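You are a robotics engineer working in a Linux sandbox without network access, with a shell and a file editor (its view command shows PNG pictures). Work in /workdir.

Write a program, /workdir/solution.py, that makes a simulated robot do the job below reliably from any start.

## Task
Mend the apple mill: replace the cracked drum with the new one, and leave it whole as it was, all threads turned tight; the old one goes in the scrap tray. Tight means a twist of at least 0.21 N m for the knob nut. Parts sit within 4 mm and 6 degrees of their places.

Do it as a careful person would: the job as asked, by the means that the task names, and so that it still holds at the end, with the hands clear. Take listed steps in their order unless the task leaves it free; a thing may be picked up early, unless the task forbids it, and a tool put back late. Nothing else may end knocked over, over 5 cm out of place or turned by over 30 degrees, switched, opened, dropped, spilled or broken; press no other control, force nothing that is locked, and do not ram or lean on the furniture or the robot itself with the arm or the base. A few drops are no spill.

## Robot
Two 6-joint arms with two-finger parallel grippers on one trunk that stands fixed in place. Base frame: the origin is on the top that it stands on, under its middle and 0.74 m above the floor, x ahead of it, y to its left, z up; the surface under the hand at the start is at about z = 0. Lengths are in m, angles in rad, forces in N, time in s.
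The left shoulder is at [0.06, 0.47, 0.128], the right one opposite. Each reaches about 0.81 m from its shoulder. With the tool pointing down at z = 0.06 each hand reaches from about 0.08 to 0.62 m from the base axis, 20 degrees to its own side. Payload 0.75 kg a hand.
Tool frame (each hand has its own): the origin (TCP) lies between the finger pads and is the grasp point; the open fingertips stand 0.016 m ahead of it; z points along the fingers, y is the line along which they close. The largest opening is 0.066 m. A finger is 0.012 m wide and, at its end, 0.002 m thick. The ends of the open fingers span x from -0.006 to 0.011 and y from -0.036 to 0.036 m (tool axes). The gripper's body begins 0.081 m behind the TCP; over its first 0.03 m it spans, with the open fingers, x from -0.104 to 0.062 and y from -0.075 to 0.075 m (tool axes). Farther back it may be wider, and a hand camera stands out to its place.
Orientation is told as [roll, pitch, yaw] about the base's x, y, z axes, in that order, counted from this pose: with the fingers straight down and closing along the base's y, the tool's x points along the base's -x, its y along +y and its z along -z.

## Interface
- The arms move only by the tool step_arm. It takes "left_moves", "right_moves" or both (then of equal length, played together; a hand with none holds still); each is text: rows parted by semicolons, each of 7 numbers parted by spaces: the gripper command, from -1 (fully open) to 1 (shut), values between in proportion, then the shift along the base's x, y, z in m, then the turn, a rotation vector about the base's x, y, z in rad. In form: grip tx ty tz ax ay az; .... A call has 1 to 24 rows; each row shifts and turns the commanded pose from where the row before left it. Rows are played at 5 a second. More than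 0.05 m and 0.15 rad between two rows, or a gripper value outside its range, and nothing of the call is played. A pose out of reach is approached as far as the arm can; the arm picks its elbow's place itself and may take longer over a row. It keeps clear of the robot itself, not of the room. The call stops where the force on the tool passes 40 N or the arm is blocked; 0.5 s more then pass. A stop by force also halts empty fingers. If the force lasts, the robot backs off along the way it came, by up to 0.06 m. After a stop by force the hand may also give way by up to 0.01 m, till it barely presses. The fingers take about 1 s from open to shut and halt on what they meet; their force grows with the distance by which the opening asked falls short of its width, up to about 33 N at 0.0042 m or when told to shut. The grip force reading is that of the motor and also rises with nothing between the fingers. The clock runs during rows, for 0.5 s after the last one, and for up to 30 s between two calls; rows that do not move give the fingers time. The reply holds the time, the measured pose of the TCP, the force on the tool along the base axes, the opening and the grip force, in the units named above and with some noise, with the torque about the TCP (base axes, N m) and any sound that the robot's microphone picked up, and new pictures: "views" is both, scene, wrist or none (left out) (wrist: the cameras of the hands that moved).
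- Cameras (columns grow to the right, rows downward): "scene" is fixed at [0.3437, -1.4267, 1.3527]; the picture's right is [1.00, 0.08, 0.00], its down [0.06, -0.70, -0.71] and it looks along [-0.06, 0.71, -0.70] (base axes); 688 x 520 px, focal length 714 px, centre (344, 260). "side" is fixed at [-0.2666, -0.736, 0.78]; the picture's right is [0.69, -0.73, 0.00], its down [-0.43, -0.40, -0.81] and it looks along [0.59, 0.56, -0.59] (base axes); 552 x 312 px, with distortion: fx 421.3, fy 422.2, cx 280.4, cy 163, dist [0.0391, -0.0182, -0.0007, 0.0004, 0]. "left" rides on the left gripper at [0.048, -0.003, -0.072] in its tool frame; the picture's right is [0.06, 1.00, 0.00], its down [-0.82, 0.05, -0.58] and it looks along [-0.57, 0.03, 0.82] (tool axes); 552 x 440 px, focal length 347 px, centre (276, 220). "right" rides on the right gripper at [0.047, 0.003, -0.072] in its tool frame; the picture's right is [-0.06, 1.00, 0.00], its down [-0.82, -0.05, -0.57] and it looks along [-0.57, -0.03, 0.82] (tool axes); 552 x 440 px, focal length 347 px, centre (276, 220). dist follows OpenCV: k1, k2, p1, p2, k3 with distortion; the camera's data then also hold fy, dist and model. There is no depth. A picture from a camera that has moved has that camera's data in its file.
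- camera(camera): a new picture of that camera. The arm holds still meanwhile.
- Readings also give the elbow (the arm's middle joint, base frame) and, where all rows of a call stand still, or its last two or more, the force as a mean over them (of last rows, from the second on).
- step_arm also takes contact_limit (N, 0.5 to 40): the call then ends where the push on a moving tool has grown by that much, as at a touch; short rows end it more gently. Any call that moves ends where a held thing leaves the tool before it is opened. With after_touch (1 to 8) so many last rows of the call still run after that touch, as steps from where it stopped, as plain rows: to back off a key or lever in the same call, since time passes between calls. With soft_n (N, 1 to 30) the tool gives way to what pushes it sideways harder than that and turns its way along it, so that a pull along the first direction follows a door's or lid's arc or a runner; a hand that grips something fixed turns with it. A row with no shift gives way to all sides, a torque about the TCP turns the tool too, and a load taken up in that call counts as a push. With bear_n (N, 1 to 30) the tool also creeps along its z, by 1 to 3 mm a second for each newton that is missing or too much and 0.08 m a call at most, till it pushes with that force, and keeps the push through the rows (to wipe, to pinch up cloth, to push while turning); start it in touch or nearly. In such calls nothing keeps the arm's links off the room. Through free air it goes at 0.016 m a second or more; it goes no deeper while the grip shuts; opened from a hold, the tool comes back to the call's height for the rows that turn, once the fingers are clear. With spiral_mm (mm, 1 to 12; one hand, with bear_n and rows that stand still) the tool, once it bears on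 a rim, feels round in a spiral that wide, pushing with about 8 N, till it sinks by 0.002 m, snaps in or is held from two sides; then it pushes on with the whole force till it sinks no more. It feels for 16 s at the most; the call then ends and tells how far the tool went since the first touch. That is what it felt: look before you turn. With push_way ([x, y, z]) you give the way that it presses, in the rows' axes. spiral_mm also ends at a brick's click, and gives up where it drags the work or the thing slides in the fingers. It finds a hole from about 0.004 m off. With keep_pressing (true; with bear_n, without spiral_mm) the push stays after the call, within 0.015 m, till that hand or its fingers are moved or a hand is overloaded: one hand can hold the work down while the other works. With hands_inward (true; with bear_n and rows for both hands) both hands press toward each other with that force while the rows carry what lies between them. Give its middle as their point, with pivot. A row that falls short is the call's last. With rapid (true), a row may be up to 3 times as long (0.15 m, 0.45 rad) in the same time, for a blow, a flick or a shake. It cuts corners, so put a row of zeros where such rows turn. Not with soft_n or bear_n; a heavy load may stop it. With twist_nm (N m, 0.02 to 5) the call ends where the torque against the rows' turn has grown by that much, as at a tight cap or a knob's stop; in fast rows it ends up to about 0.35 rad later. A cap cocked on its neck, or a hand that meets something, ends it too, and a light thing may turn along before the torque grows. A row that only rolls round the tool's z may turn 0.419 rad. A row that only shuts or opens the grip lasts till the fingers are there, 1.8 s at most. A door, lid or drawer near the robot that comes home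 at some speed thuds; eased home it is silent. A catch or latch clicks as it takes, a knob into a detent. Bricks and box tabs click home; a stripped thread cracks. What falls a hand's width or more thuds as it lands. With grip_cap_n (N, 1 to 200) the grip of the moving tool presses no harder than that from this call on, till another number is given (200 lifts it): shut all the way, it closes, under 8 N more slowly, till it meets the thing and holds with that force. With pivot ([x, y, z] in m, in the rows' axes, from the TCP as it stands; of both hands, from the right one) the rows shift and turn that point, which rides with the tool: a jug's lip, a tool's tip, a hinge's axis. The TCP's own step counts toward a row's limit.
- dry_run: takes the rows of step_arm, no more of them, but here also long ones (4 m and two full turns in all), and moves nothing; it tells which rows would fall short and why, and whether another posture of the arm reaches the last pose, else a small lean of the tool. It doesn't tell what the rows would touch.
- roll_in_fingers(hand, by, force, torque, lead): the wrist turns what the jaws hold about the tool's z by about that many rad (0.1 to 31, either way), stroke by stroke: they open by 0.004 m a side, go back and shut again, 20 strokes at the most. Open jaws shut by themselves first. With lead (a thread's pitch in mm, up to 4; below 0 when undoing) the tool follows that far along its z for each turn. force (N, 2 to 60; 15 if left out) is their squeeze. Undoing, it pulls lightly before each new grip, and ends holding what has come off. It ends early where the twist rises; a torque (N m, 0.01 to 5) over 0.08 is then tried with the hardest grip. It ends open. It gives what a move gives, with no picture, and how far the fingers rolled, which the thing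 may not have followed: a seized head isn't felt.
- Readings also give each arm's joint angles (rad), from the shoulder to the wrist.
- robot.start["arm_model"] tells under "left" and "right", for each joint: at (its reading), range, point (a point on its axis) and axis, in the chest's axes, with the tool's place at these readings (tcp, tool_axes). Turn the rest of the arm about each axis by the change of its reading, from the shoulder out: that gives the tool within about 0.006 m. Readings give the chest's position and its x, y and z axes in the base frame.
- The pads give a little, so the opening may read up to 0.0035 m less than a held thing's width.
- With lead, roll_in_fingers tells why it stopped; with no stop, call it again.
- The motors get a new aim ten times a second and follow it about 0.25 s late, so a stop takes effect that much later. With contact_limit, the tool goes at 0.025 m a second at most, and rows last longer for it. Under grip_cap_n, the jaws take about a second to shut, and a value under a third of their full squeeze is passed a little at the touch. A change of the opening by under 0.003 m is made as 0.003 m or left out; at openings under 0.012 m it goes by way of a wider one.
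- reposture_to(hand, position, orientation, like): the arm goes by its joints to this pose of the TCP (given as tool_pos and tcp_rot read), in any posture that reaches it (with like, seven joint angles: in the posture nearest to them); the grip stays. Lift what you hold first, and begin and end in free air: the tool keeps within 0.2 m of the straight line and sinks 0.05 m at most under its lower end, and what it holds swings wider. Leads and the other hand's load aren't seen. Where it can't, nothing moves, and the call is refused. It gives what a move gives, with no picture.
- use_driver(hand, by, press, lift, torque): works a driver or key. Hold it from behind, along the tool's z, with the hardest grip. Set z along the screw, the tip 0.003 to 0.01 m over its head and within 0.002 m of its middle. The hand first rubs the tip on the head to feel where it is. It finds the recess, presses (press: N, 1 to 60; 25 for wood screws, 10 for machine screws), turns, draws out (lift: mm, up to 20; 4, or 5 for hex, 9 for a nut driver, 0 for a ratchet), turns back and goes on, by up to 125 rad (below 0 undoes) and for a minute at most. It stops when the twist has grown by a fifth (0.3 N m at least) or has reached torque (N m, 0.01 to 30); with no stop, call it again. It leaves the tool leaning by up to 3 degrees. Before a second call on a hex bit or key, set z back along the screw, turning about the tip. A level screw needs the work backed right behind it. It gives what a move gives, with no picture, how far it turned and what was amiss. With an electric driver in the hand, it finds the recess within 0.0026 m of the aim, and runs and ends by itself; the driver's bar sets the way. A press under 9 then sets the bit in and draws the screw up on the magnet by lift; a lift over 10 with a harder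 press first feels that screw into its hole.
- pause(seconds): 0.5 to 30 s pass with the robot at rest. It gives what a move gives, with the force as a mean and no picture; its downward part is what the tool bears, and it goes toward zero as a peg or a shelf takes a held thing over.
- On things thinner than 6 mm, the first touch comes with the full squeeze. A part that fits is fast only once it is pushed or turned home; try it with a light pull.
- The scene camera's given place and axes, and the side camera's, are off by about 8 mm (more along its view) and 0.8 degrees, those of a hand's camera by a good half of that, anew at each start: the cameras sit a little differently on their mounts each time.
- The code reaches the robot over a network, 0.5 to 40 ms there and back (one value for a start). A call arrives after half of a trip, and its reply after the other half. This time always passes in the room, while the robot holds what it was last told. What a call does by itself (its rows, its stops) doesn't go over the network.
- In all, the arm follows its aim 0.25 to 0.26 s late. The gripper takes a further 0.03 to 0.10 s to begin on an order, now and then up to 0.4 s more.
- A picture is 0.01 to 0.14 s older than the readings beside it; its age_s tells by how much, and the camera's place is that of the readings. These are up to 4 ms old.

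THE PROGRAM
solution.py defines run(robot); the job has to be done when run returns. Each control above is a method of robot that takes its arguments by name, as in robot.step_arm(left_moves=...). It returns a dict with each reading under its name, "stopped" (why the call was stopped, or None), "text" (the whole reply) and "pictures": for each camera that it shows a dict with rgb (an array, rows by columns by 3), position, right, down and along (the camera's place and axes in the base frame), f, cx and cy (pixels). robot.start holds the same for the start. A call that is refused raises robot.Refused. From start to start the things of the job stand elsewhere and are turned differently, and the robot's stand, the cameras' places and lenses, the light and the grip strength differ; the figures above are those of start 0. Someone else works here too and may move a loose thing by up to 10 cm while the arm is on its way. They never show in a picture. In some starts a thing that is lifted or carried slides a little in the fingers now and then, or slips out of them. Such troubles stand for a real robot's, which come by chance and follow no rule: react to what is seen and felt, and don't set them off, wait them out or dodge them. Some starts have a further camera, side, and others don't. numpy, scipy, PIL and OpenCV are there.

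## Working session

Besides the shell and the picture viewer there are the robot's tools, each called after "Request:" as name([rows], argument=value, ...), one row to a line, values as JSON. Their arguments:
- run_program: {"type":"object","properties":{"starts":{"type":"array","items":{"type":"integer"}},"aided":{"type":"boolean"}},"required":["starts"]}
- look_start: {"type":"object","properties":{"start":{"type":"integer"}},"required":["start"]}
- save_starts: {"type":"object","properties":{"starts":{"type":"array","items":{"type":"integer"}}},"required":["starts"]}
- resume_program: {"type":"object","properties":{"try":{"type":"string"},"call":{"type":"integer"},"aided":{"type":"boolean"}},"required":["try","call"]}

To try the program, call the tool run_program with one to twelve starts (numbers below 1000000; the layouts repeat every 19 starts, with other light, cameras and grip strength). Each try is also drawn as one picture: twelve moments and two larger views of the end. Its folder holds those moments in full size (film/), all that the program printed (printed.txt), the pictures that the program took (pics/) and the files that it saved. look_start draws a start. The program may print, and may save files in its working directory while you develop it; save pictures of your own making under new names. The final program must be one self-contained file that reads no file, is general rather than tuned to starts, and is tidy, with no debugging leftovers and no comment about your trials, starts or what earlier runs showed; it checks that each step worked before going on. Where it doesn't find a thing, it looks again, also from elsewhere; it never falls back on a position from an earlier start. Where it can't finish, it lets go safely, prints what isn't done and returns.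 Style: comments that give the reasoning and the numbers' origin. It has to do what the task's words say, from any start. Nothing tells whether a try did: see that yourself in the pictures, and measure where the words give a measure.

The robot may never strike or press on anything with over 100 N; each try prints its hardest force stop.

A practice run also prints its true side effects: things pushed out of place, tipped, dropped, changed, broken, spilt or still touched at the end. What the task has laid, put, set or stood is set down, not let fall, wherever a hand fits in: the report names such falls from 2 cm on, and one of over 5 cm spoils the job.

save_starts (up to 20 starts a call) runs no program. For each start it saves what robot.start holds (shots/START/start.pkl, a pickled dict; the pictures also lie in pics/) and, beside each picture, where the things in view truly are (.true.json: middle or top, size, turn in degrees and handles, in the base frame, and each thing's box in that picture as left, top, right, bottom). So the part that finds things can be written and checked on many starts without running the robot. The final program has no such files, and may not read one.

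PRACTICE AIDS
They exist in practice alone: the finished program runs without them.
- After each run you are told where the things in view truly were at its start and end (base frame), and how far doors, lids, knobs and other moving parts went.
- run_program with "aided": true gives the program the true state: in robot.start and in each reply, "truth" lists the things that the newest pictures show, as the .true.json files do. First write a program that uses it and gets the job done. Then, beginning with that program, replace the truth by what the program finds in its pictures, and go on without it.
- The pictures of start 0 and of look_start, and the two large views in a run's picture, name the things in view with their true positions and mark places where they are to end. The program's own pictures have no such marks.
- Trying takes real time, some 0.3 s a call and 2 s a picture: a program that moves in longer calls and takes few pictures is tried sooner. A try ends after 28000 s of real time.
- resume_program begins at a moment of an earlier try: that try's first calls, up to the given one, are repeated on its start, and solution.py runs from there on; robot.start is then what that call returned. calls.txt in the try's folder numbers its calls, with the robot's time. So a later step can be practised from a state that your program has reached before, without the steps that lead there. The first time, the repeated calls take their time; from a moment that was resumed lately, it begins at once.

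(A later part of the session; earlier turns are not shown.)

```bash
cd /workdir && wc -l src/*.py && cat mk.sh
```

```text
   232 src/a_geom.py
   335 src/b_see.py
   203 src/c_parts.py
   317 src/d_arm.py
   314 src/e_bench.py
   306 src/f_watch.py
   346 src/g_work.py
  2053 total
#!/bin/sh
# mk.sh [experiment.py [checkpoint.pkl]] -> solution.py   (no args: the final file)
if [ -z "$1" ]; then cat src/*.py > solution.py; else
cat src/*.py harness.py > solution.py
if [ -n "$2" ]; then python3 -c "
import sys,zlib,base64
f=sys.argv[1]; print('STATE=%r\nSTATE_N=%s'%(base64.b64encode(zlib.compress(open(f,'rb').read())).decode(),f[:-4].split('_')[-1]))" $2 >> solution.py; else echo "STATE=None" >> solution.py; fi
cat $1 >> solution.py; fi
python3 -m py_compile solution.py
```

```bash
cd /workdir && cat src/a_geom.py src/b_see.py
```

```text
import itertools
from contextlib import suppress
from dataclasses import dataclass, field, replace
from functools import cache, cached_property

import cv2
import numpy as np
from scipy.optimize import least_squares
from scipy.spatial import cKDTree
from scipy.spatial.transform import Rotation

# ------------------------------------------------------------------ poses
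# Lengths are millimetres everywhere but in the calls to the robot.  A pose is a
# 4 x 4 matrix; a small change of pose is a shift and a turn about its own origin,
# both along the base axes.

DEG = np.pi / 180
X, Y, Z = np.eye(3)
SAME = np.eye(4)


def turn(vector):
    return cv2.Rodrigues(np.asarray(vector, float))[0]


def turn_of(matrix):
    return Rotation.from_matrix(matrix).as_rotvec()


def pose(place=(0, 0, 0), rotation=None):
    result = np.eye(4)
    result[:3, 3] = place
    if rotation is not None:
        result[:3, :3] = rotation
    return result


def turned(axis, degrees):
    return pose(rotation=turn(axis * degrees * DEG))


def inv(t):
    return pose(-t[:3, :3].T @ t[:3, 3], t[:3, :3].T)


def apply(t, points):
    return np.asarray(points, float) @ t[:3, :3].T + t[:3, 3]


def shifted(t, shift):
    return pose(t[:3, 3] + shift, t[:3, :3])


def nudged(t, change):
    return pose(t[:3, 3] + change[:3], turn(change[3:]) @ t[:3, :3])


def change_to(new, old):
    return np.r_[new[:3, 3] - old[:3, 3], turn_of(new[:3, :3] @ old[:3, :3].T)]


def unit(v):
    return v / np.maximum(np.linalg.norm(v, axis=-1, keepdims=True), 1e-12)


def swing(a, b):
    """The smallest turn that takes one unit vector to another."""
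    return unit(np.cross(a, b)) * np.arctan2(np.linalg.norm(np.cross(a, b)), a @ b)


def cross_matrix(v):
    return np.array([[0, -v[2], v[1]], [v[2], 0, -v[0]], [-v[1], v[0], 0]])


def lever(arm):
    """Maps a change of pose to the same change as seen at a point `arm` away."""
    result = np.eye(6)
    result[:3, 3:] = -cross_matrix(arm)
    return result


def spread(mm, degrees):
    """Covariance of a pose from its deviations along and about the axes."""
    return np.diag(np.r_[np.ones(3) * mm, np.ones(3) * degrees * DEG] ** 2)


def carried(cov, where, about=None):
    """A covariance given in a pose's own axes, as it holds for that pose in the base axes,
    or for a pose `about` that is fast with it."""
    both = np.kron(np.eye(2), where[:3, :3])
    if about is not None:
        both = lever(about[:3, 3] - where[:3, 3]) @ both
    return both @ cov @ both.T


def apart(a, b):
    """The distance (mm) and the angle (degrees) between two poses."""
    change = change_to(a, b)
    return np.linalg.norm(change[:3]), np.linalg.norm(change[3:]) / DEG


def wrapped(angle, period=2 * np.pi):
    return (angle + period / 2) % period - period / 2


def yaw_of(t):
    return np.arctan2(t[1, 0] - t[0, 1], t[0, 0] + t[1, 1])


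def flattened(t):
    """The nearest pose that stands level on the table."""
    return pose(t[:3, 3] * (1, 1, 0), turn(Z * yaw_of(t)))


# ------------------------------------------------------------------ shapes

class Solid:
    """A convex body between two like polygons, less any convex holes."""

    def __init__(self, first, second, stuff=None, holes=()):
        self.stuff, self.holes = stuff, holes
        first, second = np.array(first, float), np.array(second, float)
        self.corners = np.vstack([first, second])
        n = len(first)
        i, j = np.arange(n), (np.arange(n) + 1) % n
        sides = np.cross(second[j] - first, second - first[j])
        ends = [np.cross(p - p.mean(0), p[j] - p.mean(0)).sum(0) for p in (first, second)]
        normals = unit(np.vstack([sides, *ends]))
        on_face = np.vstack([(first + first[j] + second + second[j]) / 4, first.mean(0), second.mean(0)])
        normals *= np.sign(((on_face - self.corners.mean(0)) * normals).sum(1))[:, None]
        self.planes = np.c_[normals, (normals * on_face).sum(1)]
        self.edges = np.stack([np.vstack([first, second, first[j]]), np.vstack([first[j], second[j], second[j]])], 1)
        self.edge_faces = np.c_[np.r_[i, i, i], np.r_[np.full(n, n), np.full(n, n + 1), j]]

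    def moved(self, where):
        return Solid(*np.split(apply(where, self.corners), 2), self.stuff, [hole.moved(where) for hole in self.holes])

    def outside(self, points):
        """How far at least each point lies outside it; below zero within."""
        far = (self.planes[:, :3] @ points.T - self.planes[:, 3:]).max(0)
        for hole in self.holes:
            far = np.maximum(far, -hole.outside(points))
        return far

    def surface(self, gap, scale=0.998):
        """Points just under its faces and those of its holes, at most `gap` apart."""
        def between(a, b):
            return np.linspace(a, b, 2 + int(np.linalg.norm(b - a, axis=1).max() / gap)).reshape(-1, 3)

        ends = self.corners.reshape(2, -1, 3)
        rims = between(self.corners, np.roll(ends, 1, 1).reshape(-1, 3)).reshape(-1, *ends.shape)
        first, second = rims[:, 0].reshape(-1, 3), rims[:, 1].reshape(-1, 3)
        points = np.vstack([between(first, second)] + [between(rim, 0 * rim + rim.mean(0)) for rim in (first, second)])
        points = self.corners.mean(0) + scale * (points - self.corners.mean(0))
        if not self.holes:
            return points
        points = np.vstack([points] + [hole.surface(gap, 1.002) for hole in self.holes])
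        return points[self.outside(points) < 0.01]


def slab(x, y, z):
    return [(x[0], y[0], z), (x[1], y[0], z), (x[1], y[1], z), (x[0], y[1], z)]


def both_ways(span):
    return span if isinstance(span, tuple) else (-span, span)


def box(x, y, z, stuff=None, holes=()):
    """Each span is (from, to), or one number for as much either way."""
    x, y, z = map(both_ways, (x, y, z))
    return Solid(slab(x, y, z[0]), slab(x, y, z[1]), stuff, holes)


def rod(axis, span, radius, stuff=None, holes=(), at=(0, 0, 0), facets=24):
    """A cylinder along a coordinate axis; with two radii, a cone."""
    angle = (np.arange(facets) + 0.5) * 2 * np.pi / facets
    circle = np.outer(np.cos(angle), np.roll(axis, 1)) + np.outer(np.sin(angle), np.roll(axis, 2))
    ends = [circle * r + axis * s + at for r, s in zip(np.ones(2) * radius, both_ways(span))]
    return Solid(*ends, stuff, holes)


class Shape:
    """A rigid part: its solids, packed for casting rays and listing edges."""

    def __init__(self, *solids, creases=True):
        self.solids, self.creases = solids, creases
        holes = [(k, hole) for k, solid in enumerate(solids) for hole in solid.holes]
        every = list(solids) + [hole for _, hole in holes]
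        sizes = [len(s.planes) for s in every]
        self.starts = np.cumsum([0] + sizes[:-1])
        self.planes = np.vstack([s.planes for s in every])
        self.hole_in = [(k, len(solids) + i) for i, (k, _) in enumerate(holes)]
        self.stuff = np.array([s.stuff for s in solids])
        self.edges = np.vstack([s.edges for s in every])
        self.edge_faces = np.vstack([s.edge_faces + start for s, start in zip(every, self.starts)])
        self.of_hole = np.concatenate([np.full(len(s.edges), k >= len(solids)) for k, s in enumerate(every)])
        normals = self.planes[self.edge_faces, :3]
        self.sharp = (normals[:, 0] * normals[:, 1]).sum(1) < np.cos(32 * DEG)
        self.corners = np.vstack([s.corners for s in solids])
        self.middle = (self.corners.min(0) + self.corners.max(0)) / 2
        self.radius = np.linalg.norm(self.corners - self.middle, axis=1).max()

    @cached_property
    def skin(self):
        """Points all over its surface, and the stuff at each."""
        gap = np.clip(self.radius / 22, 2, 12)
        faces = [solid.surface(gap) for solid in self.solids]
        points, stuff = np.vstack(faces), np.repeat(self.stuff, [len(face) for face in faces])
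        kept = np.unique(np.round(points / gap * 1.4), axis=0, return_index=True)[1]
        return points[kept], stuff[kept]

    def cast(self, origin, rays):
        """How far along each ray the part is met (inf if not), and its stuff there."""
        depth, stuff = np.full(len(rays), np.inf), np.zeros(len(rays), int)
        near = np.linalg.norm(np.cross(unit(rays), self.middle - origin), axis=1) < self.radius
        if not near.any():
            return depth, stuff
        slope = (self.planes[:, :3] @ rays[near].T).astype(np.float32)
        slope[slope == 0] = 1e-9
        t = (self.planes[:, 3] - self.planes[:, :3] @ origin).astype(np.float32)[:, None] / slope
        ends = np.r_[self.starts[1:], len(t)]
        enter, leave = np.where(slope < 0, t, -np.inf), np.where(slope > 0, t, np.inf)
        enter = np.array([enter[a:b].max(0) for a, b in zip(self.starts, ends)])
        leave = np.array([leave[a:b].min(0) for a, b in zip(self.starts, ends)])
        for k, h in self.hole_in * 2:
            inside = (enter[h] < enter[k] + 0.02) & (leave[h] > enter[k]) & (leave[h] > enter[h])
            enter[k] = np.where(inside, leave[h], enter[k])
        n = len(self.solids)
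        met = np.where((enter[:n] < leave[:n] - 0.02) & (enter[:n] > 0), enter[:n], np.inf)
        depth[near], stuff[near] = met.min(0), self.stuff[met.argmin(0)]
        return depth, stuff


# ------------------------------------------------------------------ seeing

OTHER, GREEN, RED, WOOD, OCHRE, STEEL, BLACK, RUST, BROWN, PAPER = range(10)

# What each stuff looks like: the ranges of log(red / green), log(blue / green) and
# log brightness that hold nearly all its pixels, once the table's colour is TABLE.
# OTHER is whatever lies behind the parts, which is mostly the table.
TABLE = np.array([0.07, -0.20, 5.25])
LOOKS = [
    (OTHER, (-0.05, 0.16), (-0.36, 0.05), (4.3, 9.0)),
    (GREEN, (-2.00, -0.05), (-0.70, 0.05), (0.0, 9.0)),
    (RED, (0.50, 3.00), (-0.50, 0.15), (0.0, 9.0)),
    (WOOD, (0.18, 0.52), (-0.85, -0.36), (3.3, 9.0)),
    (OCHRE, (0.17, 0.75), (-1.50, -0.48), (3.0, 9.0)),
    (OCHRE, (0.00, 0.20), (-0.90, -0.36), (5.2, 9.0)),    # where it glares
    (STEEL, (-0.08, 0.28), (-0.48, 0.12), (3.6, 9.0)),
    (BLACK, (-0.15, 0.22), (-0.32, 0.25), (0.0, 4.3)),
    (RUST, (0.05, 0.90), (-0.60, 0.00), (0.0, 4.9)),
    (BROWN, (0.13, 0.30), (-0.38, -0.10), (2.5, 4.8)),
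    (PAPER, (-0.05, 0.08), (-0.14, 0.10), (4.9, 9.0)),
]
LOOK_SOFTNESS = np.array([0.05, 0.06, 0.2], np.float32)
DEEP_SHADOW = 3.3   # below this brightness a pixel's colour is mostly grain


def likenesses(colour):
    """For each stuff, how much each pixel looks like it: 0 to 255."""
    looks = np.zeros((PAPER + 1, *colour.shape[:2]), np.float32)
    for stuff, *ranges in LOOKS:
        low, high = np.float32(ranges).T
        outside = np.maximum(np.maximum(low - colour, colour - high), 0) / LOOK_SOFTNESS
        looks[stuff] = np.maximum(looks[stuff], np.exp(-0.5 * (outside ** 2).sum(2)))
    dark = colour[..., 2] < DEEP_SHADOW
    looks[OTHER] = np.maximum(looks[OTHER], 0.3)
    looks[GREEN] = np.maximum(looks[GREEN], 0.8 * dark)
    looks[:PAPER] = np.maximum(looks[:PAPER], 0.5 * dark)
    # Walls are as pale as the leaflet, but have no print on them.
    printed = np.float32(cv2.blur(colour[..., 2], (7, 7)) - colour[..., 2] > 0.05)
    printed *= cv2.morphologyEx(looks[PAPER], cv2.MORPH_CLOSE, np.ones((11, 11), np.uint8))
    looks[PAPER] = np.minimum(cv2.dilate(looks[PAPER], None, iterations=3), cv2.GaussianBlur(printed, (0, 0), 10) / 0.03)
    return np.uint8(255 * looks)


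class View:
    """A picture, free of distortion, with the pose its camera is believed to have."""

    def __init__(self, picture, tint=(0, 0, 0)):
        rgb = np.asarray(picture["rgb"], np.uint8)
        self.f, self.centre = picture["f"], np.array([picture["cx"], picture["cy"]]) - 0.5
        if picture.get("dist") is not None:
            def lens(fy):
                return np.array([[self.f, 0, self.centre[0]], [0, fy, self.centre[1]], [0, 0, 1]])
            rgb = cv2.undistort(rgb, lens(picture.get("fy", self.f)), np.array(picture["dist"]), None, lens(self.f))
        self.rgb = rgb
        self.size = np.array(rgb.shape[1::-1])
        axes = np.array([picture["right"], picture["down"], picture["along"]]).T
        self.camera = pose(np.array(picture["position"]) * 1000, Rotation.from_matrix(axes).as_matrix())
        # How far a fixed camera's given place is off, as the task tells it.
        self.doubt, self.joints = spread(10, 0.8), None
        # The square root evens out the grain between dark and bright areas.
        self.tone = cv2.GaussianBlur(np.sqrt(rgb.astype(np.float32) + 12), (0, 0), 0.7)
        red, green, blue = cv2.split(np.log(cv2.GaussianBlur(rgb.astype(np.float32), (0, 0), 0.9) + 12))
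        colour = cv2.merge([red - green, blue - green, (red + green + blue) / 3]) - np.float32(tint)
        self.colour, self.looks = np.float16(colour), likenesses(colour)
        self.blind = np.zeros(rgb.shape[:2], bool)

    def table_tint(self, base=SAME):
        """What is left of the camera's colour cast, by the pale pixels on the table before the robot."""
        pixels = self.project(apply(base, np.mgrid[0:400:10, -400:400:10, 0:1].reshape(3, -1).T))[0]
        column, row = pixels[self.shows(pixels)].astype(int).T
        colour = np.float32(self.colour[row, column])
        pale = (abs(colour - TABLE) < (0.15, 0.2, 0.85)).all(1)
        return np.median(colour[pale], 0) - TABLE if pale.sum() > 30 else np.zeros(3)

    def doubt_at(self, where):
        """The doubt about a thing's pose that comes from the doubt about the camera's."""
        to_thing = lever(where[:3, 3] - self.camera[:3, 3])
        return to_thing @ self.doubt @ to_thing.T

    def project(self, points):
        local = apply(inv(self.camera), points)
        return self.f * local[..., :2] / np.maximum(local[..., 2:], 1) + self.centre, local[..., 2]

    def rays(self, pixels):
        flat = (np.asarray(pixels, float) - self.centre) / self.f
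        return np.concatenate([flat, np.ones(flat.shape[:-1] + (1,))], -1) @ self.camera[:3, :3].T

    def shows(self, pixels, margin=4):
        inside = ((pixels > margin) & (pixels < self.size - 1 - margin)).all(-1)
        column, row = np.moveaxis(np.clip(np.round(pixels), 0, self.size - 1).astype(int), -1, 0)
        return inside & ~self.blind[row, column]

    @cached_property
    def edge_distance(self):
        """For eight headings, each pixel's distance from the nearest edge that runs so, in eighths of a pixel."""
        dx, dy = (cv2.Sobel(self.tone, cv2.CV_32F, *order) for order in ((1, 0), (0, 1)))
        edge = cv2.Canny(np.int16(dx * 100), np.int16(dy * 100), 120, 220, L2gradient=True) > 0
        angle = np.arctan2(2 * (dx * dy).sum(2), (dx ** 2 - dy ** 2).sum(2)) / 2
        clear = [~edge | self.blind | (abs(wrapped(angle - k * np.pi / 8, np.pi)) > 0.35) for k in range(8)]
        return np.uint8([np.minimum(8 * cv2.distanceTransform(np.uint8(mask), cv2.DIST_L2, 3), 255) for mask in clear])

    def parts(self, pixels, side, stuff):
        """How well the colours either side of the pixels fit two stuffs, in that order."""
        def like(at, kind):
            column, row = np.moveaxis(np.clip(at + 0.5, 0, self.size - 1).astype(int), -1, 0)
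            return self.looks[kind, row, column] / np.float32(255)
        first, second = stuff[..., 0], stuff[..., 1]
        reverse = like(pixels - side, second) * like(pixels + side, first) * (first != second)
        return like(pixels - side, first) * like(pixels + side, second) * (1 - 0.6 * reverse)

    def cast(self, pixels, bodies):
        rays = self.rays(pixels)
        depth, stuff = np.full(len(rays), np.inf), np.full(len(rays), OTHER)
        for shape, where in bodies:
            d, s = shape.cast(apply(inv(where), self.camera[:3, 3]), rays @ where[:3, :3])
            stuff, depth = np.where(d < depth, s, stuff), np.minimum(d, depth)
        return depth, stuff


class Outline:
    """Points on those edges of a part that a view should show."""

    def __init__(self, view, shape, where, others=(), gap=5.0):
        eye = apply(inv(where), view.camera[:3, 3])
        facing = (shape.planes[:, :3] @ eye > shape.planes[:, 3])[shape.edge_faces]
        ends, depth = view.project(apply(where, shape.edges))
        wanted = np.where(shape.of_hole, shape.sharp, (facing[:, 0] != facing[:, 1]) | (facing[:, 0] & shape.sharp))
        wanted &= depth.min(1) > 8
        length = np.minimum(np.linalg.norm(ends[:, 1] - ends[:, 0], axis=1), 900) * wanted
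        marks = np.arange(gap / 2, length.sum(), gap)
        edge = np.searchsorted(np.cumsum(length), marks)
        part = 1 - (np.cumsum(length)[edge] - marks) / length[edge]
        points = shape.edges[edge, 0] + part[:, None] * (shape.edges[edge, 1] - shape.edges[edge, 0])
        pixels, depth = view.project(apply(where, points))
        normals = unit(ends[edge, 1] - ends[edge, 0])[:, ::-1] * (1, -1)
        keep = view.shows(pixels)
        edge, part, points, pixels, depth, normals = (a[keep] for a in (edge, part, points, pixels, depth, normals))
        # A ray to either side tells whether the edge is hidden, whether the surface
        # really breaks there, and which two stuffs meet.
        beside = np.vstack([pixels - 0.8 * normals, pixels + 0.8 * normals])
        met, stuff = (a.reshape(2, -1) for a in view.cast(beside, [(shape, where), *others]))
        behind = (1 - depth / met) * view.f
        keep = (behind.max(0) > -4) & (behind.min(0) < 4) & (behind.min(0) > -20)
        keep &= (np.abs(behind.sum(0)) > 0.3) & shape.creases | (stuff[0] != stuff[1])
        self.edge, self.part, self.points, self.normals = edge[keep], part[keep], points[keep], normals[keep]
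        self.pixels, self.stuff = pixels[keep], stuff[:, keep].T
        self.step = (behind.max(0) > 8)[keep]

    def motion(self, view, where):
        """Where the points show, and how they move there as the pose is nudged."""
        world = apply(where, self.points)
        pixels, depth = view.project(world)
        flat = (pixels - view.centre) / view.f
        axes = view.camera[:3, :3].T
        by_shift = (axes[:2] - flat[:, :, None] * axes[2]) * (view.f / np.maximum(depth, 1))[:, None, None]
        return pixels, np.concatenate([by_shift, np.cross((world - where[:3, 3])[:, None], by_shift)], 2)


def sample(image, pixels):
    pixels = pixels.astype(np.float32)
    return cv2.remap(image, pixels[..., 0], pixels[..., 1], cv2.INTER_LINEAR, borderMode=cv2.BORDER_REPLICATE)


def edges_across(view, outline, reach):
    """The picture's edges across each outline point: their offsets (px) and weights."""
    offsets = np.arange(-reach - 1, reach + 1.1, 0.5)
    line = outline.pixels[:, None] + offsets[:, None] * outline.normals[:, None]
    along = (outline.normals[:, ::-1] * (1, -1))[:, None]
    tone = sum(sample(view.tone, line + k * along) for k in (-1.5, 0, 1.5)) / 3
    slope = np.linalg.norm(tone[:, 2:] - tone[:, :-2], axis=2)
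    before, here, after = slope[:, :-2], slope[:, 1:-1], slope[:, 2:]
    peak = (here > before) & (here >= after) & view.shows(line[:, 2:-2], 1)
    offset = offsets[2:-2] + 0.25 * (after - before) / np.maximum(2 * here - before - after, 1e-6)
    fits = view.parts(line[:, 2:-2], 2.5 * outline.normals[:, None], outline.stuff[:, None])
    weight = peak * here ** 2 / (here ** 2 + 0.4 ** 2) * (0.08 + 0.92 * np.sqrt(fits))
    best = np.argsort(-weight, axis=1)[:, :4]
    return np.take_along_axis(offset, best, 1), np.take_along_axis(weight, best, 1)


@dataclass
class Sighting:
    """A part's pose as fitted to one view."""
    pose: np.ndarray
    cov: np.ndarray        # what is left of the doubt about it
    weight: np.ndarray     # what the picture alone knows (inverse covariance) ...
    pull: np.ndarray       # ... and its gradient at that pose
    share: float           # of the outline that has a fitting edge
    count: float           # of such points

    @property
    def merit(self):
        """The share, marked down where only a few points stand behind it."""
        return self.share * self.count / (self.count + 10)

    def alone(self):
        """The covariance and the pose that the picture would give by itself."""
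        cov = np.linalg.inv(self.weight + np.linalg.inv(spread(30, 10)))
        return cov, nudged(self.pose, cov @ self.pull)


def rough_poses(view, shape, where, cov, others, number):
    """The best few of many poses drawn from the doubt about a part."""
    outline = Outline(view, shape, where, others, gap=4)
    if len(outline.points) < 12:
        return [where]
    pixels, motion = outline.motion(view, where)
    some = np.linspace(0, len(pixels) - 1, min(len(pixels), 220)).astype(int)
    pixels, motion, normals, stuff = pixels[some], motion[some], outline.normals[some], outline.stuff[some]
    doubt = np.sqrt(np.einsum("nij,jk,nik->n", motion, cov, motion).mean())
    if doubt < 2.5:
        return [where]
    heading = np.round(np.arctan2(normals[:, 1], normals[:, 0]) * 8 / np.pi).astype(int) % 8
    root, rng = np.linalg.cholesky(cov + 1e-12 * np.eye(6)), np.random.default_rng(0)

    def score(draws, blur):
        at = pixels + (draws @ root.T @ motion.reshape(-1, 6).T).reshape(len(draws), -1, 2)
        u, v = np.moveaxis(np.clip(np.round(at), 0, view.size - 1).astype(int), -1, 0)
        near = np.exp(-0.5 * (view.edge_distance[heading, v, u] / np.float32(8 * blur)) ** 2)
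        fits = view.parts(at, (blur + 1.5) * normals, stuff)
        return ((near + 0.25) * (fits + 0.1)).mean(1) - 0.004 * (draws ** 2).sum(1)

    blur = float(np.clip(doubt / 6, 2, 5))
    draws = rng.normal(size=(int(np.clip(12 * doubt ** 2, 300, 4000)), 6))
    order, starts = np.argsort(-score(draws, blur)), []
    moves = (motion[::8].reshape(-1, 6) @ root)
    for draw in draws[order[:300]]:
        if len(starts) < 2 * number and all(np.sqrt(np.mean((moves @ (draw - s)) ** 2) * 2) > 2 * blur for s in starts):
            starts.append(draw)
    # Each is then improved by smaller draws that move the outline by some pixels.
    gram = moves.T @ moves * 2 / len(moves)
    found = []
    for draw in starts:
        for step in (blur, blur / 1.5, 1.5):
            local = np.linalg.cholesky(np.linalg.inv(gram / step ** 2 * 2 + 2 * np.eye(6)))
            tries = np.vstack([draw, draw + rng.normal(size=(120, 6)) @ local.T])
            scores = score(tries, max(step, 1.5))
            draw = tries[np.argsort(-scores)[:4]].mean(0)
        found.append((scores.max(), draw))
    found.sort(key=lambda item: -item[0])
    return [nudged(where, root @ draw) for value, draw in found[:number] if value > found[0][0] - 0.12]


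def refine(view, shape, where, prior, cov, others):
    """Pulls a part's outline onto the nearest fitting edges."""
    trust = np.linalg.inv(cov)
    seen = Sighting(where, cov, np.zeros((6, 6)), np.zeros(6), 0.0, 0.0)
    for reach in (7, 4, 3):
        outline = Outline(view, shape, where, others, gap=4)
        if len(outline.points) < 8:
            return seen
        across = np.einsum("ni,nij->nj", outline.normals, outline.motion(view, where)[1])
        offset, weight = edges_across(view, outline, reach)
        change, home = np.zeros(6), change_to(prior, where)
        for blur in np.geomspace(reach / 2.2, 0.7, 7):
            near = weight * np.exp(-0.5 * ((offset - (across @ change)[:, None]) / blur) ** 2)
            match = near.sum(1) / (near.sum(1) + 0.1)
            goal = (near * offset).sum(1) / (near.sum(1) + 1e-9)
            # Neighbouring points err alike, so each counts as a quarter.
            rows = across.T * match / (2 * blur) ** 2
            change = np.linalg.solve(rows @ across + trust, rows @ goal + trust @ home)
        where = nudged(where, change)
    plain = np.where(outline.stuff[:, 0] != outline.stuff[:, 1], 1, np.where(outline.step, 0.5, 0.25))
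    count = (np.minimum(near.max(1) * 1.5, 1) * plain).sum()
    return Sighting(where, np.linalg.inv(rows @ across + trust), rows @ across, rows @ (goal - across @ change),
                    count / plain.sum(), count)


def locate(view, shape, where, cov, others=(), tries=3):
    """Finds a part in a view, given about where it is and how sure that is."""
    cov = cov + spread(0.02, 0.01)
    trust = np.linalg.inv(cov)

    def merit(seen):
        off = change_to(seen.pose, where)
        return seen.merit - 0.004 * off @ trust @ off

    return max((refine(view, shape, start, where, cov, others)
                for start in rough_poses(view, shape, where, cov, others, tries)), key=merit)


def unexplained(view, bodies):
    """Is one for pixels that are neither hidden nor taken up by known things of their colour."""
    drawn = np.zeros(view.looks.shape, np.uint8)
    for shape, where in bodies:
        for solid in shape.solids:
            pixels, depth = view.project(apply(where, solid.corners))
            if depth.min() > 20:
                cv2.fillConvexPoly(drawn[solid.stuff], cv2.convexHull(np.int32(pixels)), 1)
    drawn = np.array([cv2.dilate(layer, np.ones((9, 9), np.uint8)) for layer in drawn])
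    return np.float32(~view.blind & ((drawn * view.looks).max(0) < 64))


def likely_poses(views, shape, rests, middle, radius, bodies, number):
    """Where on the table, within `radius` of `middle`, a part may lie in one of its `rests`:
    there its surface has its colours in all views, and the table just round it has not."""
    cell = float(np.clip(shape.radius / 20, 3, 10))
    size, border = int(2 * radius / cell), int((2 * shape.radius + 20) / cell)
    steps = (np.arange(size + 2 * border) - border) * cell - radius
    grid = np.dstack(np.meshgrid(middle[0] + steps, middle[1] + steps, indexing="ij"))
    masks = [unexplained(view, bodies) for view in views]

    @cache
    def layer(stuff, height):
        total, weight = 0, 0.1
        for view, mask in zip(views, masks):
            pixels, depth = view.project(np.dstack([grid, np.full(grid.shape[:2], height)]))
            # A near view tells more than a far one.
            share = sample(mask, pixels) * view.shows(pixels) * (depth > 60) * view.f / np.maximum(depth, 60)
            total, weight = total + share * (sample(view.looks[stuff], pixels) / np.float32(127.5) - 1), weight + share
        return np.float32(total / weight)

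    points, stuff = shape.skin
    rng, found = np.random.default_rng(0), []
    on_it = rng.choice(len(points), 160)
    weights = np.float32([1 / 160] * 160 + [-0.6 / 80] * 80)
    for rest in rests:
        body = apply(rest, points)
        footprint = cv2.convexHull(np.float32(body[:, :2]))
        beside = rng.choice(body, 3000) + unit(rng.normal(size=(3000, 3)) * (1, 1, 0)) * 5 * cell
        beside = [p for p in beside if cv2.pointPolygonTest(footprint, p[:2], True) < -2 * cell]
        spots = np.vstack([body[on_it], rng.choice(beside, 80)])
        levels = np.round(spots[:, 2] / (3 * cell)) * 3 * cell
        layers = list(map(layer, np.r_[stuff[on_it], [np.bincount(stuff).argmax()] * 80], levels))
        for yaw in range(0, 360, 10):
            shifts = np.round(apply(turned(Z, yaw), spots)[:, :2] / cell).astype(int) + border
            score = sum(w * plane[i:i + size, j:j + size] for w, plane, (i, j) in zip(weights, layers, shifts))
            for i, j in np.argwhere((score == cv2.dilate(score, np.ones((9, 9), np.uint8))) & (score > max(score.max() - 0.3, 0.1))):
                found.append((score[i, j], pose((*grid[i + border, j + border], 0)) @ turned(Z, yaw) @ rest))
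    best = []
    for score, where in sorted(found, key=lambda item: -item[0]):
        if len(best) < number and all(np.greater(apart(where, other), (6 * cell, 35)).any() for other in best):
            best.append(where)
    return best
```

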